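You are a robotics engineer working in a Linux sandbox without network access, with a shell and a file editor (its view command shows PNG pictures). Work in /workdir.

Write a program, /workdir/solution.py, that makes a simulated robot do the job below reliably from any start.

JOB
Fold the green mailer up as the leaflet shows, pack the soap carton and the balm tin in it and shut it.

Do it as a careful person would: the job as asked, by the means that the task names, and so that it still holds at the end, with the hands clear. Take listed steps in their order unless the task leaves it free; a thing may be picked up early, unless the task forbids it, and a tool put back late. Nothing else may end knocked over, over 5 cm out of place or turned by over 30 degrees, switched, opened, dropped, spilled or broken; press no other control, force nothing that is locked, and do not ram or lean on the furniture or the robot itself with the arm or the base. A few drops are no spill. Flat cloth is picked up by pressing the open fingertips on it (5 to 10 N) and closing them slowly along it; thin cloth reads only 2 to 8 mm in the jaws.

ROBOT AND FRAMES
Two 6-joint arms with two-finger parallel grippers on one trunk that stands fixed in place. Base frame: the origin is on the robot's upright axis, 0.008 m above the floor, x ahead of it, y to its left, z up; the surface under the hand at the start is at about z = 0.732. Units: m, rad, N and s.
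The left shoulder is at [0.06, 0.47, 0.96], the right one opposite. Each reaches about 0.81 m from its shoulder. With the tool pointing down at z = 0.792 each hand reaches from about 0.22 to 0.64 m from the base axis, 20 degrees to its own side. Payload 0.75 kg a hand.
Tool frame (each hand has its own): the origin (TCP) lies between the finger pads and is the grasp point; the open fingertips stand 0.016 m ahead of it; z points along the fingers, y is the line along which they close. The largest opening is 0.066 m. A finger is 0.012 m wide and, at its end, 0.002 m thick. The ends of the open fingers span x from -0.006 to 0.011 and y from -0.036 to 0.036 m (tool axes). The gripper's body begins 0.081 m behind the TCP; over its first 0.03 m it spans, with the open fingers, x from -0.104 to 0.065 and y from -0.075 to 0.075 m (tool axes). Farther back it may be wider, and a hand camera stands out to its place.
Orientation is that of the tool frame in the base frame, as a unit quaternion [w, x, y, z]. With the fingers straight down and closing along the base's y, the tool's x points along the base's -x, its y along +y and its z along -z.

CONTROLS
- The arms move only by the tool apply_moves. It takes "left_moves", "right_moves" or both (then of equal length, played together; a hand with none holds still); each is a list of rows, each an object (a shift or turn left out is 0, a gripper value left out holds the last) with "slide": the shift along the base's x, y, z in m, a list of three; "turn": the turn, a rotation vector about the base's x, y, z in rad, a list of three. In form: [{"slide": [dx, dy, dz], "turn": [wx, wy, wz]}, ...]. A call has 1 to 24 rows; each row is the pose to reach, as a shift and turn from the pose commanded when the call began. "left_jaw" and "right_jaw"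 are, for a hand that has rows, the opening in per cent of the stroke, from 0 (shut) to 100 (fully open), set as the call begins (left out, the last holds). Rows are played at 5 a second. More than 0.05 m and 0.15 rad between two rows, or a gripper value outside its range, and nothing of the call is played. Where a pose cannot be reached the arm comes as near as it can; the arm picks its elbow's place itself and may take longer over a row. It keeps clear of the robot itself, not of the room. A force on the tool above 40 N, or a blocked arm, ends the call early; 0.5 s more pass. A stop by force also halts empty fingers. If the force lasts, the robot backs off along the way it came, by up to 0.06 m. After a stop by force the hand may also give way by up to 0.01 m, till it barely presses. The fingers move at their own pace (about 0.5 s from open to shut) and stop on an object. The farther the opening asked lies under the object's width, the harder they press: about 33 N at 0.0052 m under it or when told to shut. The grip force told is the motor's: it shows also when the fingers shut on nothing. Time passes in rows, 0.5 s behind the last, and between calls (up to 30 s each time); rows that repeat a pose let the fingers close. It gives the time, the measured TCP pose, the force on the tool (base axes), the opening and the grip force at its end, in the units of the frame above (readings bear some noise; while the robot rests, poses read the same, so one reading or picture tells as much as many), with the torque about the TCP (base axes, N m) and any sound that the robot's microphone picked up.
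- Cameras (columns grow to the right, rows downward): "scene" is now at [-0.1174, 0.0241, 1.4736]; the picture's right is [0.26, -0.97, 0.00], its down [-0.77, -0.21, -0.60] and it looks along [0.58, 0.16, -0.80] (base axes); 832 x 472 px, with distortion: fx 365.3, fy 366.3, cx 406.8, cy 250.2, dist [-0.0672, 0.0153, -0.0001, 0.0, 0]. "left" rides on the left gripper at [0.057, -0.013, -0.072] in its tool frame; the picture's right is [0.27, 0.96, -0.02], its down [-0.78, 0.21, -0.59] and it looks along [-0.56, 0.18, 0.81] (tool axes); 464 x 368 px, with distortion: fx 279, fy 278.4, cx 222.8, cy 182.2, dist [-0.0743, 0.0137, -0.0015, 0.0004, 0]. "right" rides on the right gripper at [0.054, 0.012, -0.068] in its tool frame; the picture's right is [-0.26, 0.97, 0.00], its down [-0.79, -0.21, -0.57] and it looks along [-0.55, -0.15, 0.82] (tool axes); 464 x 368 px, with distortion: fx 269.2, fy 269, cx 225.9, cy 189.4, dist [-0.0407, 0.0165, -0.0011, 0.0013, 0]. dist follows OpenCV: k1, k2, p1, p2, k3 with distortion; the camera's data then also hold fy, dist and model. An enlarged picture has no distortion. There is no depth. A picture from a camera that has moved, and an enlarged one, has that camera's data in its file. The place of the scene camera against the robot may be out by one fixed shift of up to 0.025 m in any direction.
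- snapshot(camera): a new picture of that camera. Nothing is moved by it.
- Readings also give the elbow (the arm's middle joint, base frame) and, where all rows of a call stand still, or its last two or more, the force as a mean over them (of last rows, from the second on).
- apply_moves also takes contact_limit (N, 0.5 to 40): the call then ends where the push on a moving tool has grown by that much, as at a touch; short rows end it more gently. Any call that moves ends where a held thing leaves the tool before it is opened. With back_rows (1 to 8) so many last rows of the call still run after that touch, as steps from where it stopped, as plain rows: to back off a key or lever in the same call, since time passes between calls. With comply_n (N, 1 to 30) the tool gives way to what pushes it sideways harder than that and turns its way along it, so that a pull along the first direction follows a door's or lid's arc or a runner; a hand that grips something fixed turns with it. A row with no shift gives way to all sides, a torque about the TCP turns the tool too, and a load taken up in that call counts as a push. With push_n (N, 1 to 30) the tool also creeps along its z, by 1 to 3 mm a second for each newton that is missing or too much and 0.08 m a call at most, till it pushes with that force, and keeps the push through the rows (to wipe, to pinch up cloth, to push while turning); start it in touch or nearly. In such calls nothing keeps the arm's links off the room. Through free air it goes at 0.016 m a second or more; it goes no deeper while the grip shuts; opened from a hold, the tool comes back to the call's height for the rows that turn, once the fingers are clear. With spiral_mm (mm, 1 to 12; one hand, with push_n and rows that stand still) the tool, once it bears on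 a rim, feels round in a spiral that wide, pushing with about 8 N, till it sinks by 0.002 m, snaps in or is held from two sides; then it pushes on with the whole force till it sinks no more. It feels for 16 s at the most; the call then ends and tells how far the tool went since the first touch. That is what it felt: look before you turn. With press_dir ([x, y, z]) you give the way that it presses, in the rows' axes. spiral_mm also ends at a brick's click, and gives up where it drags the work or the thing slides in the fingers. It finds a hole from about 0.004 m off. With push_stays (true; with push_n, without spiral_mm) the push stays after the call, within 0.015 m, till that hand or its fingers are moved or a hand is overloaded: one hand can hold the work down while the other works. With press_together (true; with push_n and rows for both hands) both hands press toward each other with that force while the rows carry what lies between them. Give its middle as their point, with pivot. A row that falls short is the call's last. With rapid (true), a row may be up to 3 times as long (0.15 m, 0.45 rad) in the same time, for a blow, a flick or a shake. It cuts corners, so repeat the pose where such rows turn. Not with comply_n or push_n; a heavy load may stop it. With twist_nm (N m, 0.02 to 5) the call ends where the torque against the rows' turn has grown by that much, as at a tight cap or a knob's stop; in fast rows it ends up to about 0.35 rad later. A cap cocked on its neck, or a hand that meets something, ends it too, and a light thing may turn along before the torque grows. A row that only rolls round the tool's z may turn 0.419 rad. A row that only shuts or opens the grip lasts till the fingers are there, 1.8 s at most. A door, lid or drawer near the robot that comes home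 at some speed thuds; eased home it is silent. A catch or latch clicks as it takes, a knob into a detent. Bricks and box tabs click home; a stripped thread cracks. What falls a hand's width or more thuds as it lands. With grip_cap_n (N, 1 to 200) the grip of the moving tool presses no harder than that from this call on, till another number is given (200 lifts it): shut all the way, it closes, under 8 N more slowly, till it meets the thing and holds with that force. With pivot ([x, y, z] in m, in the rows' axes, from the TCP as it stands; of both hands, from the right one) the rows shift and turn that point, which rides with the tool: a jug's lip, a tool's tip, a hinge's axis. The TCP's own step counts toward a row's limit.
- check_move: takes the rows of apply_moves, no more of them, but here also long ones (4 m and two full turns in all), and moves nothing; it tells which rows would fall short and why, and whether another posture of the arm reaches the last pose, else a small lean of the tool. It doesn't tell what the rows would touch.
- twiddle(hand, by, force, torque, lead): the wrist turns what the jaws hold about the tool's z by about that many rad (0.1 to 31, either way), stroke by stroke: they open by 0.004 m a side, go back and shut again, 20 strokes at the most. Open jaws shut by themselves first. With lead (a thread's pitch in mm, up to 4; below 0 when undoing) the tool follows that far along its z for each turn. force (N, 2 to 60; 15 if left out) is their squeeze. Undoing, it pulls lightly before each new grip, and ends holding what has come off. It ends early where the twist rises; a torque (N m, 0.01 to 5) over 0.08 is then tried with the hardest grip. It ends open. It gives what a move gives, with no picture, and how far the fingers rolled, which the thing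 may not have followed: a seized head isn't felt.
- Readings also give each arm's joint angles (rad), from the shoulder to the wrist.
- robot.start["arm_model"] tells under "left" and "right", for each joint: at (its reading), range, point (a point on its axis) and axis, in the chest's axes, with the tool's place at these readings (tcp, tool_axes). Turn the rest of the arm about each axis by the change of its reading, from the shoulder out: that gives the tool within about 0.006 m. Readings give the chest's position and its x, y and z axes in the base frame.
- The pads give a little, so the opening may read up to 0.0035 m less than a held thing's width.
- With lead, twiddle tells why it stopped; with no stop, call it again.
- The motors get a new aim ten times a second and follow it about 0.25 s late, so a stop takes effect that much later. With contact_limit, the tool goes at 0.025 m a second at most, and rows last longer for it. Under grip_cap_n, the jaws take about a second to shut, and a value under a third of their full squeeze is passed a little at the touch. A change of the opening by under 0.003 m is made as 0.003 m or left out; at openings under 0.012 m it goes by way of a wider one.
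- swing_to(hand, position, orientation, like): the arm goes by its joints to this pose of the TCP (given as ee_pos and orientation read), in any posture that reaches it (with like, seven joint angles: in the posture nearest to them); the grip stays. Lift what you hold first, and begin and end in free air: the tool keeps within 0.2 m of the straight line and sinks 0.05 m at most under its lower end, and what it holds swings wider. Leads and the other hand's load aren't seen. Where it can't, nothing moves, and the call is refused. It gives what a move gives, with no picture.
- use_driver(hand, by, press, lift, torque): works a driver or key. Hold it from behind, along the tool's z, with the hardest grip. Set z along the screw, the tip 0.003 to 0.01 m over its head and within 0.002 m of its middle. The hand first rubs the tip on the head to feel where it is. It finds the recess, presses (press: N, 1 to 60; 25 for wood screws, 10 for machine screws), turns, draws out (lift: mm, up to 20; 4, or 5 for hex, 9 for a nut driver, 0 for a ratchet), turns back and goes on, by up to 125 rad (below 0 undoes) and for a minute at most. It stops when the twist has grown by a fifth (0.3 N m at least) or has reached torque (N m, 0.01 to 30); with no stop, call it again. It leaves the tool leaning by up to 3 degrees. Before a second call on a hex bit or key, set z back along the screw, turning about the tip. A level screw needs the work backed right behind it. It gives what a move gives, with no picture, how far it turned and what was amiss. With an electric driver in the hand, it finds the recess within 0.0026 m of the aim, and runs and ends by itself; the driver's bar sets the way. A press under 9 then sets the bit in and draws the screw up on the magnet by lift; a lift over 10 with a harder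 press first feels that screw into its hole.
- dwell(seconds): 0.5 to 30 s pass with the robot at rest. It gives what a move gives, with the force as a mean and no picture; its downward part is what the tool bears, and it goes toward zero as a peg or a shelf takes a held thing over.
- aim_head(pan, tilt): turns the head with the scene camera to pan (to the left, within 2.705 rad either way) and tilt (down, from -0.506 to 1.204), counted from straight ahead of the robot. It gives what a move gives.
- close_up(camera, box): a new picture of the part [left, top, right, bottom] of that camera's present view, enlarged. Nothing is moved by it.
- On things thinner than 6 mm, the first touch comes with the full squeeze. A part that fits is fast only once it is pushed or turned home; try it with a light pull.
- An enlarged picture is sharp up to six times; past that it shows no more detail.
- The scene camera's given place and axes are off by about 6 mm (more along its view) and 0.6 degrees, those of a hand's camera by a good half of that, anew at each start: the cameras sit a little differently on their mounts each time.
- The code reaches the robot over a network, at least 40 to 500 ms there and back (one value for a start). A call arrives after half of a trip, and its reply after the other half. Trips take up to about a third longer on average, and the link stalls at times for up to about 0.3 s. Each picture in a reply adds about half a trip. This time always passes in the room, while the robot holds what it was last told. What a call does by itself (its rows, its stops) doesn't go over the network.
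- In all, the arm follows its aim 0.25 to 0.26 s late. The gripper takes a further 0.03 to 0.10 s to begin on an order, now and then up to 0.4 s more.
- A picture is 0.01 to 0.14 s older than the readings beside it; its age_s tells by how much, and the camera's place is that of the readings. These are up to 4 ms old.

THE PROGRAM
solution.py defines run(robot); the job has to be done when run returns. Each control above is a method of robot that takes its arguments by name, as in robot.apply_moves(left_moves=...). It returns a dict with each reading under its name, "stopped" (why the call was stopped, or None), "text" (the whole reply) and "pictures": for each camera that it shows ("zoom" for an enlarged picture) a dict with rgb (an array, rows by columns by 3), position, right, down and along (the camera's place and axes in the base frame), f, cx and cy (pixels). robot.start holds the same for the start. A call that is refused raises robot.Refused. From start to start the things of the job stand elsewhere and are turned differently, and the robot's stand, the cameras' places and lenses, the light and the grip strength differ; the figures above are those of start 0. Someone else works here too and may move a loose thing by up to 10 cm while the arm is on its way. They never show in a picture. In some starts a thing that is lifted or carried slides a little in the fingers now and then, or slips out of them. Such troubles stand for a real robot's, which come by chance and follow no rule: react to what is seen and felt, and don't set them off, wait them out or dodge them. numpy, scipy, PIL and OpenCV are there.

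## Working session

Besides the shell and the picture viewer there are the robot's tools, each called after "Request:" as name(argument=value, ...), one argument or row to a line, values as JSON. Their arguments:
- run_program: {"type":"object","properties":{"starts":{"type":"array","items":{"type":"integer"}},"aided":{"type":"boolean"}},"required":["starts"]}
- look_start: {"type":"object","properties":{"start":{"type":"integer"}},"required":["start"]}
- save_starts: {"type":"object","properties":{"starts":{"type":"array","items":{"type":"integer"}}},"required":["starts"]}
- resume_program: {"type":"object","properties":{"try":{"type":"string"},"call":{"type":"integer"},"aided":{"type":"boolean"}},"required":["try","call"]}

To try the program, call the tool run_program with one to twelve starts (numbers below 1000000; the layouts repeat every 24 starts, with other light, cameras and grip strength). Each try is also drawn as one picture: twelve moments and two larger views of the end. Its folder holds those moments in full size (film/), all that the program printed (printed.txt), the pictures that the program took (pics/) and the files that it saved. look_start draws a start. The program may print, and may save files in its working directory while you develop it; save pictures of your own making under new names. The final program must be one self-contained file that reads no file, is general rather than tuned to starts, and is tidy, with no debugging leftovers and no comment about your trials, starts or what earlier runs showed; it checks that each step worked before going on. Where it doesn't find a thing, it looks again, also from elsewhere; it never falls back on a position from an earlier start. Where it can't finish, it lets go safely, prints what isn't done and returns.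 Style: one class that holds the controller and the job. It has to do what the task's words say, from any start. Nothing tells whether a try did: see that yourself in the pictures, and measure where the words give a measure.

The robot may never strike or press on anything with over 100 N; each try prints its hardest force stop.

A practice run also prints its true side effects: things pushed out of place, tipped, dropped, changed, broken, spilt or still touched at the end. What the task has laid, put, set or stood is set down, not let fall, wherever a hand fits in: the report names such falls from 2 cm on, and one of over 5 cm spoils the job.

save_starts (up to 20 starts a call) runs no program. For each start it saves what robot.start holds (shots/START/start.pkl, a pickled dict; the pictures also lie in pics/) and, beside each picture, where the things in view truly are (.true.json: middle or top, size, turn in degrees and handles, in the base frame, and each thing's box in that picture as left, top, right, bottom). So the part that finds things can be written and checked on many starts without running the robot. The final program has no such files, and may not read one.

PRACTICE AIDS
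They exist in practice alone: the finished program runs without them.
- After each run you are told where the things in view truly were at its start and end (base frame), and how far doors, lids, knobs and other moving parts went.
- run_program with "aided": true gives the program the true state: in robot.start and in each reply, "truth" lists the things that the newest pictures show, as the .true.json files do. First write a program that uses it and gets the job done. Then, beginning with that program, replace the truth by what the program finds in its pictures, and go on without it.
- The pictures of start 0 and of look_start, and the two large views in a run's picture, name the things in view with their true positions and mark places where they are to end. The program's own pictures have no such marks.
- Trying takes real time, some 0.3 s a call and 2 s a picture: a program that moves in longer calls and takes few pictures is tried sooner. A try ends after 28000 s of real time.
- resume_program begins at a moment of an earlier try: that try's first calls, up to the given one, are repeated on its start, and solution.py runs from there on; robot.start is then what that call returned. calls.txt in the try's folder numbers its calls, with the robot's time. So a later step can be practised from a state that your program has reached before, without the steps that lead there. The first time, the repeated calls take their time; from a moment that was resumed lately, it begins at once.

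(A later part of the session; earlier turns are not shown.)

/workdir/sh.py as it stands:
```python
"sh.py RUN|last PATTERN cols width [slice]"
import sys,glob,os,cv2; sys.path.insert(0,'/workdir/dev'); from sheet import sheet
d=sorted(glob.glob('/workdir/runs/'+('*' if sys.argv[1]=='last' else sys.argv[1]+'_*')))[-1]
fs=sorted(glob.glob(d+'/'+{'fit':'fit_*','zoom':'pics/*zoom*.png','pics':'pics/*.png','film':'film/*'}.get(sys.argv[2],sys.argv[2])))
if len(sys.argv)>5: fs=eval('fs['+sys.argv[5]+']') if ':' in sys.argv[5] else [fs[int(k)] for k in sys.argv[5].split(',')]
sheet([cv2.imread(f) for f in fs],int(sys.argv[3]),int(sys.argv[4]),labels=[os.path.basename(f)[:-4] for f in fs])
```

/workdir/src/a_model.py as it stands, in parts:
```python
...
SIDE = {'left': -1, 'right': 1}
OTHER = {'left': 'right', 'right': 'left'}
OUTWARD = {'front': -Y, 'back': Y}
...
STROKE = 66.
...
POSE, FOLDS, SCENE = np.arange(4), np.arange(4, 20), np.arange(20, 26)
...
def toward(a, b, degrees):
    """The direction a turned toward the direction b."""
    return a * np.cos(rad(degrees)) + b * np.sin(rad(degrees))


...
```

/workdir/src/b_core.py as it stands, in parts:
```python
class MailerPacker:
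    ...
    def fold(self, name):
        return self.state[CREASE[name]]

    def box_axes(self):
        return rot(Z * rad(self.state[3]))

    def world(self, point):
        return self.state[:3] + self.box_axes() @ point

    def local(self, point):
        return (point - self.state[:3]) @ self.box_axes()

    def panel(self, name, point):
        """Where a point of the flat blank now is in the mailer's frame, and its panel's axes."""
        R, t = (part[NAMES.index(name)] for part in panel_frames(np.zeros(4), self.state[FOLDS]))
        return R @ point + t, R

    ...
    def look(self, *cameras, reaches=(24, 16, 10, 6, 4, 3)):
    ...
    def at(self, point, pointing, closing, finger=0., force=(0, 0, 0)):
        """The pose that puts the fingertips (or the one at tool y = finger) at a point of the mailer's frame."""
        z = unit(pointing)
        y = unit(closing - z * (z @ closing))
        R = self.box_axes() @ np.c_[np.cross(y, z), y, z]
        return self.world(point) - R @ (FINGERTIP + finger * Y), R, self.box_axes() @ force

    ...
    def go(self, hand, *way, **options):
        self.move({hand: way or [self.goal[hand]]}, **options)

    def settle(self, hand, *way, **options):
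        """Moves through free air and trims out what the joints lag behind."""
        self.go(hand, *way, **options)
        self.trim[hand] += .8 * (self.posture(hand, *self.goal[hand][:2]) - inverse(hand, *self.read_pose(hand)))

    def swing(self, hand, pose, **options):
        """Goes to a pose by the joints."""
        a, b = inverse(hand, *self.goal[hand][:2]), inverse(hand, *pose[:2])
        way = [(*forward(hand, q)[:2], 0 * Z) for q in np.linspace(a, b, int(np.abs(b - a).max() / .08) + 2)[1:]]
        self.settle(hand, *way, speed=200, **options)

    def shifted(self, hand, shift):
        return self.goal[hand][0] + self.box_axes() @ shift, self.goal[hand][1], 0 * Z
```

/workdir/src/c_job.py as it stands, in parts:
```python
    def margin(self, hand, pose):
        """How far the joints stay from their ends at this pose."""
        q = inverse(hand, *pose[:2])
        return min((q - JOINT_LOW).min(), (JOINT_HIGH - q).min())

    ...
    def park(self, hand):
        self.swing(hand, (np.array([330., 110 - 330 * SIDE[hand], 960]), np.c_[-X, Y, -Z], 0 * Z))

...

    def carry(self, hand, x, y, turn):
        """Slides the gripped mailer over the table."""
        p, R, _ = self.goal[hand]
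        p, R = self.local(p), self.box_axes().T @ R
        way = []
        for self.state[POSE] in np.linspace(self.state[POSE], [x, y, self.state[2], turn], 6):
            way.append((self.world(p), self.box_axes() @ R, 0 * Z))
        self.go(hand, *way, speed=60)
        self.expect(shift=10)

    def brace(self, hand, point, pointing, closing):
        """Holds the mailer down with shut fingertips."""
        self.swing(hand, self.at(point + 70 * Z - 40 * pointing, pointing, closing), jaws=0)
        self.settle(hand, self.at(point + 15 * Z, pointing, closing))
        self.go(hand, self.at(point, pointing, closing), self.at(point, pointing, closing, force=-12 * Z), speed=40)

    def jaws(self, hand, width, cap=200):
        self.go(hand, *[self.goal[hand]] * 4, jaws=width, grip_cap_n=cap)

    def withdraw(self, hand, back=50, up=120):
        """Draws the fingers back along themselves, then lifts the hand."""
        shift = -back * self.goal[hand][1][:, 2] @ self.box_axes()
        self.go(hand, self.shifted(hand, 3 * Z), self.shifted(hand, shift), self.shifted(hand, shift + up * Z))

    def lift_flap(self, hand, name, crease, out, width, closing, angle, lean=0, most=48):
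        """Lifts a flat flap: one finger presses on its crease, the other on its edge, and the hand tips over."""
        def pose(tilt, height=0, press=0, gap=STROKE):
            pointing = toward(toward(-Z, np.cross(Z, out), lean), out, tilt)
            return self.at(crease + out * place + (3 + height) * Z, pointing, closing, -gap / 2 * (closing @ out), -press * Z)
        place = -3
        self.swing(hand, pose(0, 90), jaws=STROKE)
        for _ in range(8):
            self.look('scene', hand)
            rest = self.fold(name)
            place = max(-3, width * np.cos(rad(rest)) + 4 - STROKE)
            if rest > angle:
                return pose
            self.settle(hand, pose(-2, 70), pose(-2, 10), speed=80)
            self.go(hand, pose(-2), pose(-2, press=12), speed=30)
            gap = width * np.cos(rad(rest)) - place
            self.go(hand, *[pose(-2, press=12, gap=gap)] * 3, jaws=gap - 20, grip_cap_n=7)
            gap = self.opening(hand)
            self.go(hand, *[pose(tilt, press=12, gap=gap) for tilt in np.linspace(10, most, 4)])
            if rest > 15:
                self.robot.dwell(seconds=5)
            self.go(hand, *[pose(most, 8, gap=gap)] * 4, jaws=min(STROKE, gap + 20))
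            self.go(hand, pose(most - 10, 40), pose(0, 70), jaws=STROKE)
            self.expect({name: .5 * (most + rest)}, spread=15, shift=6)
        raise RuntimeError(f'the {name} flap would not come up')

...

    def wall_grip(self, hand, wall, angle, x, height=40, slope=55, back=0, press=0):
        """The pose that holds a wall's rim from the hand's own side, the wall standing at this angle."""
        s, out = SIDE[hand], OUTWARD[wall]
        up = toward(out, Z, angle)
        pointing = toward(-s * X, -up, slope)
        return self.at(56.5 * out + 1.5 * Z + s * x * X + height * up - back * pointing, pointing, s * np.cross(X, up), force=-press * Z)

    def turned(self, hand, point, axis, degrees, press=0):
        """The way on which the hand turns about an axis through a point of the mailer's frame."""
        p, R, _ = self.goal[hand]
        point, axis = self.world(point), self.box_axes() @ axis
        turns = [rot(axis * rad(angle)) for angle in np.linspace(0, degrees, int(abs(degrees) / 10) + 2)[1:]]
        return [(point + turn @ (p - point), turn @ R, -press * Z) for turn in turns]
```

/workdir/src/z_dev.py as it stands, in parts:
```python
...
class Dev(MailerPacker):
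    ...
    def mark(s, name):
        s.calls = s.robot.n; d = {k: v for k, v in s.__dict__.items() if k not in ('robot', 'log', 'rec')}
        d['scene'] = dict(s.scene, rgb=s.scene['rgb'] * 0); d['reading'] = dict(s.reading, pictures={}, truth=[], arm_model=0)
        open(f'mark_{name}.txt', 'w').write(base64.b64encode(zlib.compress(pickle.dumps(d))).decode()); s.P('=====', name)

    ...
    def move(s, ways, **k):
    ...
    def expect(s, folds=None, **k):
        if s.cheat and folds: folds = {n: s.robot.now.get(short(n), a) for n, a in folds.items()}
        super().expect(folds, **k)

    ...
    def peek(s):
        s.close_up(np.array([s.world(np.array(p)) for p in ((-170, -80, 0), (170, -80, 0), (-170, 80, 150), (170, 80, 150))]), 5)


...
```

```bash
cd /workdir && python3 - <<'EOF'
p='src/c_job.py'; s=open(p).read()
s+='''
    def take_wall(self, hand, wall, least, x, slope):
        """Grips a wall's rim and stands the wall upright."""
        angle = max(self.fold(wall), least)
        self.swing(hand, self.wall_grip(hand, wall, angle, x, slope, 80), jaws=50)
        self.look('scene', hand)
        self.settle(hand, self.wall_grip(hand, wall, angle, x, slope, 40))
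        self.go(hand, self.wall_grip(hand, wall, angle, x, slope), speed=60)
        self.jaws(hand, 0)
        self.bend_wall(hand, wall, 90 - angle)
        self.expect({wall: 90}, shift=6)

    def bend_wall(self, hand, wall, degrees):
        out = OUTWARD[wall]
        self.go(hand, *self.turned(hand, 56.5 * out + 1.5 * Z, np.cross(out, Z), degrees, 2), speed=70)
'''
s=s.replace("def wall_grip(self, hand, wall, angle, x, height=40, slope=55, back=0, press=0):","def wall_grip(self, hand, wall, angle, x, slope, back=0):")
s=s.replace("s * x * X + height * up - back * pointing, pointing, s * np.cross(X, up), force=-press * Z)","s * x * X + 39 * up - back * pointing, pointing, s * np.cross(X, up))")
open(p,'w').write(s)
EOF
cat > jobs/j6.py <<'EOF'
def job(d):
    h = 'left'; d.cheat = not hasattr(d, 'dry')
    arc = lambda a: d.at(56.5 * Y + 1.5 * Z + 172 * toward(Y, Z, a), toward(-Z, Y, max(0, a - 40) * .3), Y)
    d.go(h, *[arc(b) for b in [*range(5, 121, 5), 120, 120, *range(115, 54, -5)]], speed=100)
    d.withdraw('right', 60, 60); d.carry(h, 395, 235, -95)
    d.jaws(h, 50); d.withdraw(h, 70, 10); d.expect({'back': 48, 'tuck': 30, 'lid': 8})
    d.mark('far'); d.verbose = False
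    d.lift_flap(h, 'front', np.array([-25, -56.5, 0]), -Y, 63.5, Y, 50, most=46); d.verbose = True
    d.mark('frontup')
    d.take_wall(h, 'front', 68, 25, 90)
    d.bend_wall(h, 'front', 51); d.peek(); d.robot.dwell(seconds=30); d.bend_wall(h, 'front', -51)
    d.carry(h, 375, 228, -112); d.look(); d.mark('front')
    d.take_wall('right', 'back', 50, 115, 55)
    d.jaws(h, 40); d.withdraw(h, 60, 60); d.park(h); d.look()
    d.bend_wall('right', 'back', 50); d.peek(); d.robot.dwell(seconds=30); d.bend_wall('right', 'back', -50)
    d.look(); d.mark('walls')
    d.jaws('right', 40); d.peek()
EOF
./mk j6 029 brace && python3 dry.py 10
```

```text
029_start10 call 74
80 == farTraceback (most recent call last):
  File "/workdir/dry.py", line 35, in <module>
    job(d); print('calls',d.robot.n)
    ~~~^^^
  File "/workdir/solution.py", line 682, in job
    d.lift_flap(h, 'front', np.array([-25, -56.5, 0]), -Y, 63.5, Y, 50, most=46); d.verbose = True
    ~~~~~~~~~~~^^^^^^^^^^^^^^^^^^^^^^^^^^^^^^^^^^^^^^^^^^^^^^^^^^^^^^^^^^^^^^^^^
  File "/workdir/solution.py", line 548, in lift_flap
    raise RuntimeError(f'the {name} flap would not come up')
RuntimeError: the front flap would not come up
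```

Request:
resume_program(
  try="029_start10",
  call=74,
  aided=true,
)

```text
start 10: the program ran to its end; ended at 211 s after 36 calls; force stops 0; side effects: none; picture: runs/037_start10/film.png
truly, at the start (base frame, m): green mailer middle [0.331, 0.165, 0.737], turned -88.0 degrees; soap carton middle [0.331, -0.12, 0.755], turned 168.0 degrees; green mailer inside top [0.335, 0.165, 0.738], turned -88.0 degrees; balm tin middle [0.357, -0.193, 0.754], turned -92.0 degrees; order board middle [0.344, -0.174, 0.74], turned -168.0 degrees; green mailer right inner wall middle [0.337, -0.029, 0.737], turned to 0.0 degrees (shut 90.0, open 0.0); green mailer right wall top middle [0.336, 0.005, 0.737], turned to 0.0 degrees (shut 90.0, open 0.0); green mailer left outer wall middle [0.327, 0.29, 0.737], turned to -0.0 degrees (shut 90.0, open 0.0); green mailer left back ear middle [0.414, 0.283, 0.737], turned to 0.0 degrees (shut 90.0, open 0.0); green mailer back wall middle [0.419, 0.168, 0.737], turned to -0.0 degrees (shut 90.0, open 0.0); green mailer right outer wall middle [0.335, 0.04, 0.737], turned to -0.0 degrees (shut 90.0, open 0.0); green mailer left wall top middle [0.326, 0.325, 0.737], turned to 0.0 degrees (shut 90.0, open 0.0); green mailer left front ear middle [0.241, 0.277, 0.737], turned to -0.0 degrees (shut 90.0, open 0.0); green mailer front wall middle [0.243, 0.163, 0.737], turned to 0.0 degrees (shut 90.0, open 0.0); green mailer left inner wall middle [0.325, 0.359, 0.737], turned to 0.0 degrees (shut 90.0, open 0.0); green mailer right front ear middle [0.248, 0.048, 0.737], turned to -0.0 degrees (shut 90.0, open 0.0)
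truly, at the end (base frame, m): green mailer middle [0.411, 0.24, 0.771], turned -93.0 degrees; soap carton middle [0.331, -0.12, 0.755], turned 168.0 degrees; green mailer inside top [0.415, 0.24, 0.77], turned -93.0 degrees; balm tin middle [0.357, -0.193, 0.754], turned -92.0 degrees; green mailer right front ear middle [0.358, 0.128, 0.834], turned to 1.2 degrees (shut 90.0, open 0.0); green mailer front wall middle [0.364, 0.242, 0.835], turned to 52.2 degrees (shut 90.0, open 0.0); green mailer left front ear middle [0.37, 0.357, 0.834], turned to 0.1 degrees (shut 90.0, open 0.0); green mailer right wall top middle [0.402, 0.08, 0.771], turned to 0.5 degrees (shut 90.0, open 0.0); green mailer right inner wall middle [0.401, 0.046, 0.772], turned to 0.6 degrees (shut 90.0, open 0.0); green mailer right outer wall middle [0.404, 0.115, 0.771], turned to 0.6 degrees (shut 90.0, open 0.0); green mailer left outer wall middle [0.417, 0.365, 0.771], turned to 0.0 degrees (shut 90.0, open 0.0); green mailer left wall top middle [0.419, 0.399, 0.771], turned to -0.2 degrees (shut 90.0, open 0.0); green mailer right back ear middle [0.479, 0.121, 0.743], turned to 0.0 degrees (shut 90.0, open 0.0); green mailer left inner wall middle [0.421, 0.434, 0.771], turned to -0.2 degrees (shut 90.0, open 0.0); green mailer back wall middle [0.487, 0.236, 0.743], turned to 45.9 degrees (shut 90.0, open 0.0); green mailer left back ear middle [0.492, 0.351, 0.743], turned to -0.1 degrees (shut 90.0, open 0.0)
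truly, parts that move: green mailer right inner wall turns from 90 (shut) to 0 (open) degrees: 0 at the start, -1.1 to 0.6 on the way, 0.6 at the end; green mailer right wall top turns from 90 (shut) to 0 (open) degrees: 0 at the start, -1.5 to 0.5 on the way, 0.5 at the end; green mailer left outer wall turns from 90 (shut) to 0 (open) degrees: -0 at the start, -0 to 1 on the way, 0 at the end; green mailer left back ear turns from 90 (shut) to 0 (open) degrees: 0 at the start, -0.1 to 0 on the way, -0.1 at the end; green mailer back wall turns from 90 (shut) to 0 (open) degrees: -0 at the start, -0 to 107.1 on the way, 45.9 at the end; green mailer right outer wall turns from 90 (shut) to 0 (open) degrees: -0 at the start, -5 to 0.9 on the way, 0.6 at the end; green mailer left wall top turns from 90 (shut) to 0 (open) degrees: 0 at the start, -0.2 to 0.1 on the way, -0.2 at the end; green mailer left front ear turns from 90 (shut) to 0 (open) degrees: -0 at the start, -0 to 0.1 on the way, 0.1 at the end
```

```bash
cd /workdir && ./lg 150
```

```text
76 l -2,158,143 e-2,3,1 F-9,-8,3 w2 g30 M282,233,-79,t0 b=46 lid=12 tuck=36
77 r 154,-5,98 e0,0,-4 F-9,9,-8 w0 g23 M282,232,-79,t0 b=46 lid=11 tuck=36
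78 l 1,153,144 e1,-2,1 F-7,-16,-1 w2 g30 M400,233,-95,t0 b=47 lid=10 tuck=36
79 l 0,155,144 e0,0,2 F-7,-18,-1 w50 g0 M401,233,-95,t0 b=48 lid=8 tuck=14
80 l -1,149,217 e-1,-1,-5 F1,2,-7 w50 g0 M401,233,-95,t0 b=49 lid=8 tuck=14
80 ===== far
83   fit 264/276 391,233,733,-95 b=48 lid=6 tuck=14 | M401,233,-95,t0 b=49 lid=8
91   fit 64/94 375,232,733,-96 f=46 b=48 lid=6 tuck=14 | M386,235,-96,t42 b=46 f=19
100   fit 190/241 382,232,733,-96 f=37 b=48 lid=7 tuck=13 | M391,232,-96,t0 b=38 f=36
109   NOFIT 23/40 382,232,733,-96 f=56? b=48 lid=7 tuck=13 | M374,232,-97,t51 Ro=-5 b=44 f=56
109 ===== frontup
110 l -29,-96,103 e0,0,0 F-1,-2,-2 w50 g0 M411,240,-93,t36 b=46 f=52 stopped in row 7 (left hand): the held thing left the tool; the commanded pose is
110 ERR a move was cut short (stopped in row 7 (left hand): the held thing left the tool; the commanded pose is now the measured one)
```

```bash
cd /workdir && python3 - <<'EOF'
p='jobs/j6.py'; s=open(p).read()
s=s.replace("d.withdraw('right', 60, 60); d.carry(h, 395, 235, -95)\n","d.withdraw('right', 60, 10); d.carry(h, 395, 235, -95)\n    d.brace('right', np.array([150, 0, 3.]), toward(-X, -Z, 42), -Y)\n")
s=s.replace("    d.bend_wall(h, 'front', 51)","    d.withdraw('right', 80, 40); d.bend_wall(h, 'front', 51)")
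open(p,'w').write(s)
p='src/c_job.py'; s=open(p).read()
s=s.replace("self.expect({name: .5 * (most + rest)}, spread=15, shift=6)","self.expect({name: rest + 17}, spread=15, shift=6)")
open(p,'w').write(s)
EOF
./mk j6 029 brace && python3 dry.py 10
```

```text
029_start10 call 74
83 == far
104 == frontup
115 == front
118 right {'q1': 1.21} [ 44.  69.  41.  57.  58. -39.]
119 right {'q1': 1.21} [ 44.  69.  41.  57.  58. -39.]
124 right {'deck': 1.0} [ 76.  63.  62. -78.  46.  44.]
127 == walls
calls 129
```

Request:
resume_program(
  try="029_start10",
  call=74,
  aided=true,
)

```text
start 10: the program ran to its end; ended at 324 s after 70 calls; force stops 0; side effects: none; picture: runs/038_start10/film.png
truly, at the start (base frame, m): green mailer middle [0.331, 0.165, 0.737], turned -88.0 degrees; soap carton middle [0.331, -0.12, 0.755], turned 168.0 degrees; green mailer inside top [0.335, 0.165, 0.738], turned -88.0 degrees; balm tin middle [0.357, -0.193, 0.754], turned -92.0 degrees; order board middle [0.344, -0.174, 0.74], turned -168.0 degrees; green mailer right inner wall middle [0.337, -0.029, 0.737], turned to 0.0 degrees (shut 90.0, open 0.0); green mailer right wall top middle [0.336, 0.005, 0.737], turned to 0.0 degrees (shut 90.0, open 0.0); green mailer left outer wall middle [0.327, 0.29, 0.737], turned to -0.0 degrees (shut 90.0, open 0.0); green mailer left back ear middle [0.414, 0.283, 0.737], turned to 0.0 degrees (shut 90.0, open 0.0); green mailer back wall middle [0.419, 0.168, 0.737], turned to -0.0 degrees (shut 90.0, open 0.0); green mailer right outer wall middle [0.335, 0.04, 0.737], turned to -0.0 degrees (shut 90.0, open 0.0); green mailer left wall top middle [0.326, 0.325, 0.737], turned to 0.0 degrees (shut 90.0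, open 0.0); green mailer left front ear middle [0.241, 0.277, 0.737], turned to -0.0 degrees (shut 90.0, open 0.0); green mailer front wall middle [0.243, 0.163, 0.737], turned to 0.0 degrees (shut 90.0, open 0.0); green mailer left inner wall middle [0.325, 0.359, 0.737], turned to 0.0 degrees (shut 90.0, open 0.0); green mailer right front ear middle [0.248, 0.048, 0.737], turned to -0.0 degrees (shut 90.0, open 0.0)
truly, at the end (base frame, m): green mailer middle [0.386, 0.225, 0.737], turned -111.0 degrees; soap carton middle [0.331, -0.12, 0.755], turned 168.0 degrees; green mailer inside top [0.39, 0.224, 0.738], turned -111.0 degrees; balm tin middle [0.357, -0.193, 0.754], turned -92.0 degrees; green mailer right back ear middle [0.402, 0.096, 0.767], turned to 1.0 degrees (shut 90.0, open 0.0); green mailer right lid wing middle [0.414, 0.102, 0.854], turned to -0.3 degrees (shut 90.0, open 0.0); green mailer right outer wall middle [0.341, 0.109, 0.737], turned to 0.6 degrees (shut 90.0, open 0.0); green mailer right wall top middle [0.328, 0.076, 0.738], turned to 1.2 degrees (shut 90.0, open 0.0); green mailer right inner wall middle [0.316, 0.044, 0.739], turned to 0.0 degrees (shut 90.0, open 0.0); green mailer right front ear middle [0.288, 0.14, 0.767], turned to -1.2 degrees (shut 90.0, open 0.0); green mailer back wall middle [0.444, 0.203, 0.768], turned to 80.2 degrees (shut 90.0, open 0.0); green mailer lid middle [0.452, 0.2, 0.854], turned to 6.3 degrees (shut 90.0, open 0.0); green mailer front wall middle [0.33, 0.247, 0.768], turned to 82.5 degrees (shut 90.0, open 0.0); green mailer tuck flap middle [0.451, 0.201, 0.936], turned to 13.7 degrees (shut 90.0, open 0.0); green mailer left front ear middle [0.371, 0.355, 0.767], turned to -1.2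 degrees (shut 90.0, open 0.0); green mailer left lid wing middle [0.49, 0.298, 0.854], turned to 0.1 degrees (shut 90.0, open 0.0)
truly, parts that move: green mailer right inner wall turns from 90 (shut) to 0 (open) degrees: 0 at the start, 0 to 0 on the way, 0 at the end; green mailer right wall top turns from 90 (shut) to 0 (open) degrees: 0 at the start, 0 to 1.6 on the way, 1.2 at the end; green mailer left outer wall turns from 90 (shut) to 0 (open) degrees: -0 at the start, -0 to 0.5 on the way, 0.2 at the end; green mailer left back ear turns from 90 (shut) to 0 (open) degrees: 0 at the start, 0 to 0 on the way, 0 at the end; green mailer back wall turns from 90 (shut) to 0 (open) degrees: -0 at the start, -0 to 137 on the way, 80.2 at the end; green mailer right outer wall turns from 90 (shut) to 0 (open) degrees: -0 at the start, -0 to 1.3 on the way, 0.6 at the end; green mailer left wall top turns from 90 (shut) to 0 (open) degrees: 0 at the start, -0.3 to 0.1 on the way, 0.1 at the end; green mailer left front ear turns from 90 (shut) to 0 (open) degrees: -0 at the start, -5.7 to 0.1 on the way, -1.2 at the end
```

```bash
cd /workdir && ./lg 150
```

```text
76 l -2,158,144 e-2,2,1 F-9,-8,2 w2 g30 M283,233,-79,t0 b=47 lid=11 tuck=36
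77 r 155,-6,47 e1,-1,-5 F-9,10,-9 w0 g24 M282,232,-79,t0 b=47 lid=10 tuck=37
78 l 1,154,144 e1,-1,1 F-8,-18,-2 w2 g30 M400,234,-95,t0 b=48 lid=10 tuck=37
79 r 180,0,96 e0,0,-4 F-1,2,-7 w0 g24 M401,234,-95,t0 b=48 lid=10 tuck=36
80 r 150,1,21 e0,1,3 F9,-5,7 w0 g24 M401,234,-95,t0 b=48 lid=10 tuck=36
81 r 148,1,7 e-2,1,4 F3,-2,19 w0 g23 M401,234,-95,t0 b=48 lid=10 tuck=36
82 l 1,156,143 e1,1,1 F-4,-8,0 w50 g0 M401,234,-95,t0 b=48 lid=7 tuck=14
83 l 0,149,217 e0,-1,-5 F2,3,-6 w50 g0 M401,234,-95,t0 b=49 lid=7 tuck=14
83 ===== far
86   fit 260/273 391,234,733,-95 b=48 lid=6 tuck=14 | M401,234,-95,t0 b=49
94   fit 267/277 391,234,733,-95 f=21 b=48 lid=6 tuck=14 | M401,234,-95,t0 b=49 f=20
103   fit 255/279 393,234,733,-96 f=38 b=47 lid=6 tuck=14 | M402,233,-96,t0 b=47 f=38
112   fit 230/255 395,233,733,-96 f=54 b=47 lid=7 tuck=14 | M403,233,-96,t0 b=47 f=54
112 ===== frontup
113 l -25,-101,113 e0,1,1 F7,7,-2 w50 g0 M403,233,-96,t0 b=47 f=54 lid=7
115   fit 222/236 395,233,733,-96 f=54 b=47 lid=6 tuck=14 | M403,233,-96,t0 b=47 f=54 lid=7
116 l -26,-87,74 e-1,-1,-1 F-5,-7,3 w50 g0 M403,233,-96,t0 b=47 f=54
117 l -25,-70,37 e0,1,-1 F-5,-6,4 w50 g0 M403,233,-96,t0 b=47 f=54
118 l -25,-70,36 e0,1,-1 F-6,-7,4 w2 g30 M403,233,-96,t0 b=47 f=68
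119 l -26,-58,39 e-1,-1,-2 F-5,-8,1 w2 g30 M403,233,-96,t0 b=47 f=89
120 r 208,3,91 e1,-2,-5 F-3,2,-8 w0 g23 M404,232,-96,t0 b=47 f=89
121 l -21,-27,27 e4,-1,1 F-5,-15,9 w2 g30 M406,230,-96,t1 b=35 f=138 lid=7
124 l -23,-56,39 e2,0,-1 F6,10,-6 w2 g30 M404,231,-96,t0 b=35 f=90
125 l -23,-55,40 e2,2,0 F3,11,-6 w2 g30 M385,225,-112,t0 b=35 f=89
126   fit 108/156 377,226,733,-112 f=74 b=47 lid=7 tuck=14 | M385,225,-112,t0 b=35 f=89
126 ===== front
127 r 162,123,82 e1,0,1 F16,-8,4 w50 g0 M385,225,-112,t0 b=35 f=89 lid=6
129   fit 143/218 376,225,733,-112 f=74 b=47 lid=7 tuck=14 | M385,225,-112,t0 b=35 f=89 lid=6
130 r 137,100,56 e-1,-2,-1 F16,-8,5 w50 g0 M385,225,-112,t0 b=35 f=89 lid=6
131 r 115,83,32 e0,2,0 F16,-7,6 w50 g0 M385,225,-112,t0 b=35 f=89 lid=6
132 r 113,82,34 e-2,1,2 F16,-7,7 w2 g30 M385,226,-112,t0 b=49 f=89 lid=6
133 r 114,55,44 e-1,-1,4 F-16,4,0 w2 g30 M385,226,-112,t0 b=89 f=88 lid=6
134 l -26,-59,40 e1,0,0 F0,0,-6 w40 g0 M386,226,-112,t0 b=89 f=83 lid=6
135 l -25,-57,162 e2,2,1 F0,0,-8 w40 g0 M386,226,-112,t0 b=89 f=83 lid=6 tuck=14
136 l -177,-126,212 e3,1,1 F-1,8,-1 w40 g0 M386,226,-112,t0 b=89 f=83 lid=6 tuck=14
137   fit 209/235 376,226,733,-112 f=73 b=88 lid=7 tuck=14 | M386,226,-112,t0 b=89 f=83 lid=6 tuck=14
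138 r 114,26,33 e-1,-1,5 F14,2,13 w2 g30 M385,226,-112,t0 b=137 f=82 lid=6 tuck=14
141 r 114,57,44 e-1,0,4 F16,-4,8 w2 g29 M386,225,-111,t1 b=91 f=82 lid=6 tuck=14
142   NOFIT 106/211 376,226,733,-112 f=73 b=88 lid=7 tuck=14 | M386,225,-111,t1 b=90 f=82 lid=6 tuck=14
142 ===== walls
143 r 114,57,44 e-1,0,4 F6,-1,0 w40 g0 M386,225,-111,t0 b=80 f=82 lid=6 tuck=14
```

```bash
cd /workdir && cat >> src/c_job.py <<'EOF'

    def fold_ear(self, hand, wall, most):
        """Sweeps an ear round with shut fingertips, so far past square that it springs back to square."""
        name, side, out = f'{hand} {wall} ear', SIDE[hand] * X, OUTWARD[wall]
        hinge, axes = self.panel(wall, 90 * side + 88 * out)
        inward = axes[:, 2]

        def pose(angle, radius=39):
            point = hinge + radius * toward(side, inward, angle) + 4 * toward(side, inward, angle - 90)
            ahead = toward(-side, out, np.interp(angle, (45, 120), (0, 35 if wall == 'back' else 8)))
            return self.at(point, toward(ahead, -Z, 32), np.cross(Z, ahead))
        p, R, force = pose(-28, 45)
        self.swing(hand, (p - 70 * R[:, 2] + 20 * Z, R, force), jaws=0)
        self.settle(hand, (p - 35 * R[:, 2], R, force))
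        self.go(hand, pose(-28, 45), *map(pose, np.linspace(0, most, 11)), speed=70)
        self.peek()
        self.robot.dwell(seconds=8)
        self.go(hand, *map(pose, np.linspace(most, 60, 6)), pose(35, 75), speed=70)
        self.expect({name: .6 * most})
EOF
cat > jobs/j7.py <<'EOF'
def job(d):
    d.cheat = not hasattr(d, 'dry')
    d.expect({'front': 82})
    d.take_wall('left', 'front', 80, 40, 50); d.jaws('right', 40); d.withdraw('right', 70, 10); d.expect({'back': 80})
    d.carry('left', 370, 228, -95); d.look(); d.mark('vise')
    d.fold_ear('right', 'back', 150); d.fold_ear('right', 'front', 150); d.withdraw('right', 30, 90); d.look(); d.mark('rears')
    d.take_wall('right', 'front', 80, 40, 48); d.jaws('left', 40); d.withdraw('left', 150, 10)
    d.fold_ear('left', 'back', 150); d.fold_ear('left', 'front', 150); d.withdraw('left', 30, 90); d.look(); d.mark('ears')
EOF
./mk j7 038 walls && python3 dry.py 10
```

```text
038_start10 call 142
151 == vise
154 right {'q4': 0.18, 'jump': 1.0} [ 64.  63.  57. -83.  12.  88.]
157 right {'q4': 0.16, 'q3': -3.07, 'q5': 3.03, 'jump': 1.0} [  49.   49.   86.  106.   30. -131.]
164 == rears
184 == ears
calls 184
```

```bash
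cd /workdir && sed -i "s/np.interp(angle, (45, 120), (0, 35 if wall == 'back' else 8))/np.interp(angle, (30, 100), (0, 42 if wall == 'back' else 8))/; s/toward(ahead, -Z, 32)/toward(ahead, -Z, 47)/" src/c_job.py && ./mk j7 038 walls && python3 dry.py 10
```

```text
038_start10 call 142
151 == vise
154 right {'q1': 1.22} [ 65.  70.  33. -26.  37.  35.]
157 right {'q1': 1.22} [ 52.  47.  79.  57.  23. -79.]
164 == rears
184 == ears
calls 184
```

Request:
resume_program(
  try="038_start10",
  call=142,
  aided=true,
)

```text
start 10: the program ran to its end; ended at 436 s after 49 calls; force stops 0; side effects: order box front is still touched; picture: runs/039_start10/film.png
truly, at the start (base frame, m): green mailer middle [0.331, 0.165, 0.737], turned -88.0 degrees; soap carton middle [0.331, -0.12, 0.755], turned 168.0 degrees; green mailer inside top [0.335, 0.165, 0.738], turned -88.0 degrees; balm tin middle [0.357, -0.193, 0.754], turned -92.0 degrees; order board middle [0.344, -0.174, 0.74], turned -168.0 degrees; green mailer right inner wall middle [0.337, -0.029, 0.737], turned to 0.0 degrees (shut 90.0, open 0.0); green mailer right wall top middle [0.336, 0.005, 0.737], turned to 0.0 degrees (shut 90.0, open 0.0); green mailer left outer wall middle [0.327, 0.29, 0.737], turned to -0.0 degrees (shut 90.0, open 0.0); green mailer left back ear middle [0.414, 0.283, 0.737], turned to 0.0 degrees (shut 90.0, open 0.0); green mailer back wall middle [0.419, 0.168, 0.737], turned to -0.0 degrees (shut 90.0, open 0.0); green mailer right outer wall middle [0.335, 0.04, 0.737], turned to -0.0 degrees (shut 90.0, open 0.0); green mailer left wall top middle [0.326, 0.325, 0.737], turned to 0.0 degrees (shut 90.0, open 0.0); green mailer left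 front ear middle [0.241, 0.277, 0.737], turned to -0.0 degrees (shut 90.0, open 0.0); green mailer front wall middle [0.243, 0.163, 0.737], turned to 0.0 degrees (shut 90.0, open 0.0); green mailer left inner wall middle [0.325, 0.359, 0.737], turned to 0.0 degrees (shut 90.0, open 0.0); green mailer right front ear middle [0.248, 0.048, 0.737], turned to -0.0 degrees (shut 90.0, open 0.0)
truly, at the end (base frame, m): green mailer middle [0.388, 0.225, 0.737], turned -95.0 degrees; soap carton middle [0.331, -0.12, 0.755], turned 168.0 degrees; green mailer inside top [0.392, 0.225, 0.738], turned -95.0 degrees; balm tin middle [0.357, -0.193, 0.754], turned -92.0 degrees; green mailer front wall middle [0.331, 0.23, 0.768], turned to 89.4 degrees (shut 90.0, open 0.0); green mailer right front ear middle [0.348, 0.137, 0.767], turned to 87.0 degrees (shut 90.0, open 0.0); green mailer right outer wall middle [0.377, 0.101, 0.737], turned to 0.6 degrees (shut 90.0, open 0.0); green mailer right back ear middle [0.427, 0.128, 0.775], turned to 82.7 degrees (shut 90.0, open 0.0); green mailer right wall top middle [0.374, 0.066, 0.738], turned to 1.1 degrees (shut 90.0, open 0.0); green mailer back wall middle [0.458, 0.219, 0.765], turned to 64.0 degrees (shut 90.0, open 0.0); green mailer left front ear middle [0.364, 0.318, 0.767], turned to 89.7 degrees (shut 90.0, open 0.0); green mailer left lid wing middle [0.499, 0.321, 0.846], turned to 0.1 degrees (shut 90.0, open 0.0); green mailer left inner wall middle [0.404, 0.419, 0.737], turned to -0.1 degrees (shut 90.0, open 0.0); green mailer left wall top middle [0.401, 0.384, 0.737], turned to 0.1 degrees (shut 90.0, open 0.0); green mailer right inner wall middle [0.371, 0.032, 0.739], turned to -0.0 degrees (shut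 90.0, open 0.0); green mailer left back ear middle [0.443, 0.313, 0.775], turned to 84.8 degrees (shut 90.0, open 0.0)
truly, parts that move: green mailer right inner wall turns from 90 (shut) to 0 (open) degrees: 0 at the start, 0 to 0 on the way, -0 at the end; green mailer right wall top turns from 90 (shut) to 0 (open) degrees: 0 at the start, 0 to 1.6 on the way, 1.1 at the end; green mailer left outer wall turns from 90 (shut) to 0 (open) degrees: -0 at the start, -0.1 to 0.5 on the way, 0 at the end; green mailer left back ear turns from 90 (shut) to 0 (open) degrees: 0 at the start, -1.2 to 143.1 on the way, 84.8 at the end; green mailer back wall turns from 90 (shut) to 0 (open) degrees: -0 at the start, -0 to 137 on the way, 64 at the end; green mailer right outer wall turns from 90 (shut) to 0 (open) degrees: -0 at the start, -0 to 1.3 on the way, 0.6 at the end; green mailer left wall top turns from 90 (shut) to 0 (open) degrees: 0 at the start, -0.3 to 0.1 on the way, 0.1 at the end; green mailer left front ear turns from 90 (shut) to 0 (open) degrees: -0 at the start, -5.7 to 151.4 on the way, 89.7 at the end
```

```bash
cd /workdir && ./lg 170; python3 sh.py last zoom 4 390 -8:
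```

```text
144 l -92,-69,99 e0,1,-2 F-1,1,5 w50 g0 M386,225,-111,t1 b=90 f=82 lid=6
146   fit 196/254 377,225,733,-112 f=74 b=88 lid=7 tuck=14 | M386,225,-111,t1 b=90 f=82 lid=6
147 l -67,-65,71 e-1,1,0 F-1,2,4 w50 g0 M386,225,-111,t1 b=90 f=82
148 l -40,-62,40 e0,0,0 F-1,1,4 w50 g0 M386,225,-111,t1 b=90 f=82 lid=6
149 l -39,-62,40 e1,0,0 F-1,4,4 w2 g30 M387,225,-111,t1 b=90 f=82 lid=6
150 l -40,-57,40 e0,0,-1 F2,-9,4 w2 g30 M387,226,-112,t1 b=90 f=89
151 r 117,56,37 e2,1,-4 F15,-3,4 w40 g0 M387,226,-111,t1 b=80 f=89
152 r 156,56,105 e0,2,-3 F-14,3,-6 w40 g0 M387,226,-111,t1 b=80 f=89
153 l -39,-56,41 e1,0,0 F2,8,-8 w2 g30 M381,226,-95,t1 b=79 f=88
154   fit 183/206 373,226,733,-96 f=84? b=78 lid=6 tuck=14 | M381,227,-95,t1 b=79 f=88
154 ===== vise
155 r 178,90,99 e2,2,1 F10,-9,3 w0 g23 M381,227,-95,t1 b=79 f=88 lid=6
156 r 151,87,53 e-1,0,0 F12,-9,5 w0 g24 M381,227,-95,t1 b=79 f=88 lid=6
157 r 58,38,38 e0,-3,0 F23,-7,6 w0 g24 M382,228,-94,t1 RbE=140 b=67 f=88 lid=6
160 r 156,24,33 e3,0,-7 F-13,8,-9 w0 g23 M382,228,-94,t1 RbE=83 b=67 f=88
161 r 177,-84,98 e1,0,-4 F-11,5,-7 w0 g23 M382,228,-94,t1 b=67 f=88 lid=6
162 r 152,-84,59 e0,0,3 F8,-3,6 w0 g24 M382,228,-94,t1 RbE=83 b=67 f=88
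163 r 59,-32,37 e1,5,2 F20,-8,5 w0 g24 M383,229,-94,t1 RbE=83 RfE=148 b=67 f=88
166 r 154,-21,30 e0,-1,-6 F-12,7,-9 w0 g23 M382,228,-95,t1 RbE=83 RfE=87 b=67 f=88
167 r 174,-19,146 e0,1,-3 F-1,1,-8 w0 g23 M382,228,-95,t1 RbE=83 RfE=87 b=67 f=88
168   fit 97/139 374,227,733,-95 f=84? b=78 lid=6 tuck=14 RfE=87? RbE=82? | M382,228,-95,t1 RbE=83 RfE=87 b=67 f=88
168 ===== rears
169 r 92,-69,101 e-2,-2,2 F13,-5,3 w50 g0 M382,228,-95,t1 RbE=83 RfE=87 b=67 f=88
171   fit 140/168 375,227,733,-95 f=78 b=78 lid=6 tuck=14 RfE=86? RbE=82? | M382,228,-95,t1 RbE=83 RfE=87 b=67 f=88
172 r 67,-63,70 e0,1,0 F15,-5,3 w50 g0 M382,228,-95,t1 RbE=83 RfE=87 b=67 f=88
173 r 40,-60,40 e0,1,0 F18,-7,5 w50 g0 M382,228,-95,t1 RbE=83 RfE=87 b=67 f=88
174 r 40,-59,40 e0,2,0 F-1,1,2 w2 g30 M383,227,-95,t1 RbE=83 RfE=87 b=67 f=86
175 r 39,-57,40 e-1,-1,0 F18,-8,7 w2 g30 M382,229,-94,t1 RbE=83 RfE=87 b=67 f=88
176 l -40,-61,42 e0,0,1 F0,2,-3 w40 g0 M382,229,-94,t0 RbE=83 RfE=87 b=67 f=89
177 l -137,-60,166 e0,1,1 F1,1,-8 w40 g0 M382,229,-94,t0 RbE=83 RfE=87 b=67 f=89 lid=6
178 l -175,87,99 e1,-1,1 F4,-11,3 w0 g24 M382,228,-94,t0 RbE=83 RfE=87 b=67 f=89
179 l -152,87,53 e0,0,0 F-2,2,4 w0 g23 M382,228,-94,t0 RbE=83 RfE=87 b=67 f=89
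180 l -57,45,39 e1,4,2 F-3,-8,5 w0 g24 M384,226,-95,t0 LbE=142 RbE=83 RfE=87 b=63 f=90 lid=6
183 l -154,25,40 e0,1,-1 F3,-8,4 w0 g23 M384,226,-95,t0 LbE=85 RbE=83 RfE=87 b=63 f=90
184 l -176,-81,103 e0,1,-1 F-2,9,-6 w0 g23 M384,226,-95,t0 LbE=85 RbE=83 RfE=87 b=63 f=90
185 l -152,-83,58 e0,-1,0 F-3,2,4 w0 g23 M384,226,-95,t0 LbE=85 RbE=83 RfE=87 b=63 f=90
186 l -61,-31,34 e-3,3,0 F-2,10,-8 w0 g24 M388,225,-95,t0 LbE=85 LfE=150 RbE=83 RfE=87 b=64 f=90
189 l -153,-17,35 e1,1,0 F3,-8,3 w0 g24 M388,225,-95,t0 LbE=85 LfE=90 RbE=83 RfE=87 b=64 f=89
190 l -174,-17,147 e0,0,1 F0,0,-8 w0 g24 M388,225,-95,t0 LbE=85 LfE=90 RbE=83 RfE=87 b=64 f=89
191   fit 119/133 378,224,733,-95 f=93? b=78 lid=6 tuck=14 LfE=90? LbE=81 RfE=85? RbE=82? | M388,225,-95,t0 LbE=85 LfE=90 RbE=83 RfE=87 b=64 f=89
191 ===== ears
```

View /workdir/tmp/m.png

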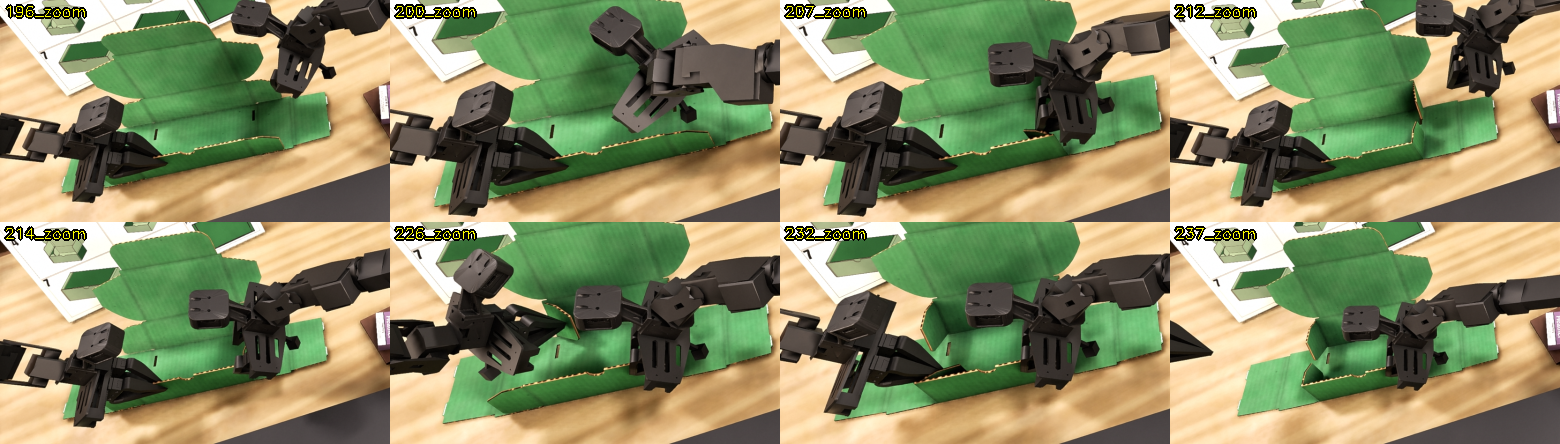

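```bash
cd /workdir && python3 - <<'EOF'
p='src/c_job.py'; s=open(p).read()
s+='''
    def right_back(self):
        """Pushes the back wall upright again from behind."""
        ahead = toward(X, -Y, 20)

        def pose(angle, x=-72):
            return self.at(x * X + 56.5 * Y + 48 * toward(Y, Z, angle - 5), toward(ahead, -Z, 35), np.cross(Z, ahead))
        low = self.fold('back') - 20
        self.swing('left', pose(low, -190), jaws=0)
        self.settle('left', pose(low, -120))
        self.go('left', pose(low), pose(75), pose(97), speed=60)
        self.robot.dwell(seconds=5)
        self.go('left', pose(60), pose(60, -190))
        self.expect({'back': 80})

    def roll_side(self, hand):
        """Raises a side wall, rolls its inner half over the ears and pinches the tabs home."""
        side, vise = SIDE[hand] * X, OTHER[hand]

        def pose(point, slope, gap):
            pointing = toward(toward(-side, -Z, slope), Y, LEAN * slope / 90)
            return self.at(point, pointing, np.cross(pointing, -Y * ROLL), ROLL * SIDE[hand] * gap / 2)

        def rising(angle, slope=28, gap=STROKE):
            return pose(95 * side + 95 * toward(side, Z, angle), slope, gap)

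        def rolling(angle, slope):
            return pose(88 * side + 66 * Z + 38 * toward(Z, -side, angle), slope, STROKE)
        level = self.goal[vise]
        self.swing(hand, pose(255 * side + 70 * Z, 28, 0), jaws=0)
        self.go(vise, *self.turned(vise, -93 * side, np.cross(side, Z), 15))
        self.settle(hand, pose(225 * side + 35 * Z, 28, 0))
        self.go(hand, rising(20, gap=0), speed=60)
        self.peek()
        self.go(vise, level, speed=40)
        self.go(hand, rising(35, gap=0), rising(50, gap=0), speed=60)
        self.go(hand, rising(60, 35), rising(75, 45), jaws=STROKE)
        self.peek()
        self.mark('up')
        self.go(hand, rising(90, 55), rolling(30, 65), rolling(60, 78), rolling(90, 90), speed=50)
        self.peek()
        self.go(hand, rolling(115, 90), pose(57 * side + 32 * Z, 90, STROKE), speed=40)
        self.peek()
        for gap, height in ((50, 26), (36, 21), (24, 18), (0, 18)):
            self.go(hand, *[pose(90 * side + height * Z, 90, 0)] * 3, jaws=gap)
        self.peek()
        self.jaws(hand, 40)
        self.withdraw(hand, 80, 20)
'''
s=s.replace('''    def margin(self''','''    def margin(self''')
open(p,'w').write(s)
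EOF
cat > jobs/j8.py <<'EOF'
LEAN, ROLL = 25, 1
def job(d):
    d.cheat = not hasattr(d, 'dry')
    d.expect({'back': 64})
    d.right_back(); d.mark('rb')
    d.roll_side('left'); d.peek(); d.mark('lside')
EOF
./mk j8 039 ears && python3 dry.py 10
```

```text
039_start10 call 191
196 == rb
199 left {'table': 5.0} [ 26.  42. 114. -55.  71.  69.]
205 == up
206 left {'q4': 0.17, 'jump': 1.0} [-35.  11. 134.  54.  13. -79.]
208 left {'q4': 0.16} [ -33.   18.  136.   82.    9. -107.]
210 left {'q4': 0.15} [ -33.   19.  136.   88.    9. -113.]
211 left {'q4': 0.15} [ -33.   20.  136.   93.    9. -118.]
212 left {'q4': 0.15} [ -33.   21.  136.   96.    9. -121.]
213 left {'q4': 0.15} [ -33.   21.  136.   96.    9. -121.]
215 left {'q4': 0.15} [ -33.   21.  136.   96.    9. -121.]
216 left {'q4': 0.2} [-37.  -3. 139.  39.  20. -65.]
217 == lside
calls 217
```

```bash
cd /workdir && sed -i 's/^LEAN, ROLL = .*/LEAN, ROLL = 0, -1/' jobs/j8.py && ./mk j8 039 ears && python3 dry.py 10
```

```text
039_start10 call 191
196 == rb
201 left {'table': 5.0} [  25.   44.  109.  -48.   75. -116.]
207 == up
208 left {'q5': 3.06, 'jump': 1.0} [-29.  18. 117.   4.  41. 154.]
219 == lside
calls 219
```

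```bash
cd /workdir && python3 - <<'EOF'
p='src/c_job.py'; s=open(p).read()
a=s.index("    def carry("); b=s.index("    def brace(")
s=s[:a]+'''    def carry(self, hands, x, y, turn):
        """Slides the gripped mailer over the table."""
        if isinstance(hands, str):
            hands = [hands]
        held = {hand: (self.local(self.goal[hand][0]), self.box_axes().T @ self.goal[hand][1]) for hand in hands}
        ways = {hand: [] for hand in hands}
        for self.state[POSE] in np.linspace(self.state[POSE], [x, y, self.state[2], turn], 6):
            for hand, (p, R) in held.items():
                ways[hand].append((self.world(p), self.box_axes() @ R, 0 * Z))
        self.move(ways, speed=60)
        self.expect(shift=10)

'''+s[b:]
s=s.replace("        self.peek()\n        self.mark('up')\n","        self.carry(SIDE, 372, 150, -78)\n        self.peek()\n        self.mark(hand + 'up')\n")
open(p,'w').write(s)
EOF
cat > jobs/j8.py <<'EOF'
LEAN, ROLL = 25, 1
def job(d):
    d.cheat = not hasattr(d, 'dry')
    d.expect({'back': 64})
    d.right_back(); d.go('left', d.shifted('left', 80 * Z))
    d.take_wall('left', 'front', 90, 40, 50); d.jaws('right', 40); d.withdraw('right', 150, 10); d.look(); d.mark('rb')
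    d.roll_side('right'); d.peek(); d.mark('rside')
EOF
./mk j8 039 ears && python3 dry.py 10
```

```text
039_start10 call 191
204 == rb
207 right {'table': 6.0} [ 47.  44. 108. 139.  39. -78.]
208 right {'table': 5.0} [ 51.  48.  99. 140.  34. -74.]
212 right {'q4': 0.13, 'jump': 1.0} [58. 42. 85. 58.  7. 11.]
213 right {'q4': 0.17} [ 44.  40.  89.  73.  29. -25.]
214 == rightup
226 == rside
calls 226
```

```bash
cd /workdir && sed -i 's|LEAN \* slope / 90|LEAN * max(0, slope / 45 - 1)|' src/c_job.py && sed -i "s/d.withdraw('right', 150, 10); d.look()/d.withdraw('right', 150, 10); d.carry('left', 372, 230, -78); d.look()/" jobs/j8.py && ./mk j8 039 ears && python3 dry.py 10
```

```text
039_start10 call 191
205 == rb
215 == rightup
227 == rside
calls 227
```

Request:
resume_program(
  try="039_start10",
  call=191,
  aided=true,
)

```text
start 10: the program ran to its end; ended at 502 s after 39 calls; force stops 0; side effects: order box front is still touched; picture: runs/040_start10/film.png
truly, at the start (base frame, m): green mailer middle [0.331, 0.165, 0.737], turned -88.0 degrees; soap carton middle [0.331, -0.12, 0.755], turned 168.0 degrees; green mailer inside top [0.335, 0.165, 0.738], turned -88.0 degrees; balm tin middle [0.357, -0.193, 0.754], turned -92.0 degrees; order board middle [0.344, -0.174, 0.74], turned -168.0 degrees; green mailer right inner wall middle [0.337, -0.029, 0.737], turned to 0.0 degrees (shut 90.0, open 0.0); green mailer right wall top middle [0.336, 0.005, 0.737], turned to 0.0 degrees (shut 90.0, open 0.0); green mailer left outer wall middle [0.327, 0.29, 0.737], turned to -0.0 degrees (shut 90.0, open 0.0); green mailer left back ear middle [0.414, 0.283, 0.737], turned to 0.0 degrees (shut 90.0, open 0.0); green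 mailer back wall middle [0.419, 0.168, 0.737], turned to -0.0 degrees (shut 90.0, open 0.0); green mailer right outer wall middle [0.335, 0.04, 0.737], turned to -0.0 degrees (shut 90.0, open 0.0); green mailer left wall top middle [0.326, 0.325, 0.737], turned to 0.0 degrees (shut 90.0, open 0.0); green mailer left front ear middle [0.241, 0.277, 0.737], turned to -0.0 degrees (shut 90.0, open 0.0); green mailer front wall middle [0.243, 0.163, 0.737], turned to 0.0 degrees (shut 90.0, open 0.0); green mailer left inner wall middle [0.325, 0.359, 0.737], turned to 0.0 degrees (shut 90.0, open 0.0); green mailer right front ear middle [0.248, 0.048, 0.737], turned to -0.0 degrees (shut 90.0, open 0.0)
truly, at the end (base frame, m): green mailer middle [0.379, 0.146, 0.738], turned -79.0 degrees; soap carton middle [0.331, -0.12, 0.755], turned 168.0 degrees; green mailer inside top [0.383, 0.147, 0.739], turned -79.0 degrees; balm tin middle [0.357, -0.193, 0.754], turned -92.0 degrees; green mailer front wall middle [0.323, 0.135, 0.769], turned to 88.8 degrees (shut 90.0, open 0.0); green mailer left front ear middle [0.33, 0.229, 0.769], turned to 89.5 degrees (shut 90.0, open 0.0); green mailer right inner wall middle [0.4, 0.041, 0.809], turned to 65.7 degrees (shut 90.0, open 0.0); green mailer right front ear middle [0.365, 0.051, 0.768], turned to 87.0 degrees (shut 90.0, open 0.0); green mailer right wall top middle [0.405, 0.015, 0.79], turned to 32.8 degrees (shut 90.0, open 0.0); green mailer right outer wall middle [0.401, 0.035, 0.762], turned to 50.8 degrees (shut 90.0, open 0.0); green mailer left back ear middle [0.398, 0.244, 0.772], turned to 84.6 degrees (shut 90.0, open 0.0); green mailer left outer wall middle [0.355, 0.269, 0.738], turned to 0.6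 degrees (shut 90.0, open 0.0); green mailer right back ear middle [0.434, 0.063, 0.772], turned to 82.8 degrees (shut 90.0, open 0.0); green mailer right lid wing middle [0.473, 0.058, 0.854], turned to -0.3 degrees (shut 90.0, open 0.0); green mailer back wall middle [0.441, 0.159, 0.768], turned to 78.7 degrees (shut 90.0, open 0.0); green mailer lid middle [0.452, 0.161, 0.854], turned to 6.0 degrees (shut 90.0, open 0.0)
truly, parts that move: green mailer right inner wall turns from 90 (shut) to 0 (open) degrees: 0 at the start, 0 to 124.3 on the way, 65.7 at the end; green mailer right wall top turns from 90 (shut) to 0 (open) degrees: 0 at the start, 0 to 65.5 on the way, 32.8 at the end; green mailer left outer wall turns from 90 (shut) to 0 (open) degrees: -0 at the start, -0.1 to 13.7 on the way, 0.6 at the end; green mailer left back ear turns from 90 (shut) to 0 (open) degrees: 0 at the start, -1.2 to 143.1 on the way, 84.6 at the end; green mailer back wall turns from 90 (shut) to 0 (open) degrees: -0 at the start, -0 to 92.4 on the way, 78.7 at the end; green mailer right outer wall turns from 90 (shut) to 0 (open) degrees: -0 at the start, -0 to 90.5 on the way, 50.8 at the end; green mailer left wall top turns from 90 (shut) to 0 (open) degrees: 0 at the start, 0 to 1.4 on the way, 1.2 at the end; green mailer left front ear turns from 90 (shut) to 0 (open) degrees: -0 at the start, -1.2 to 151.4 on the way, 89.5 at the end
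```

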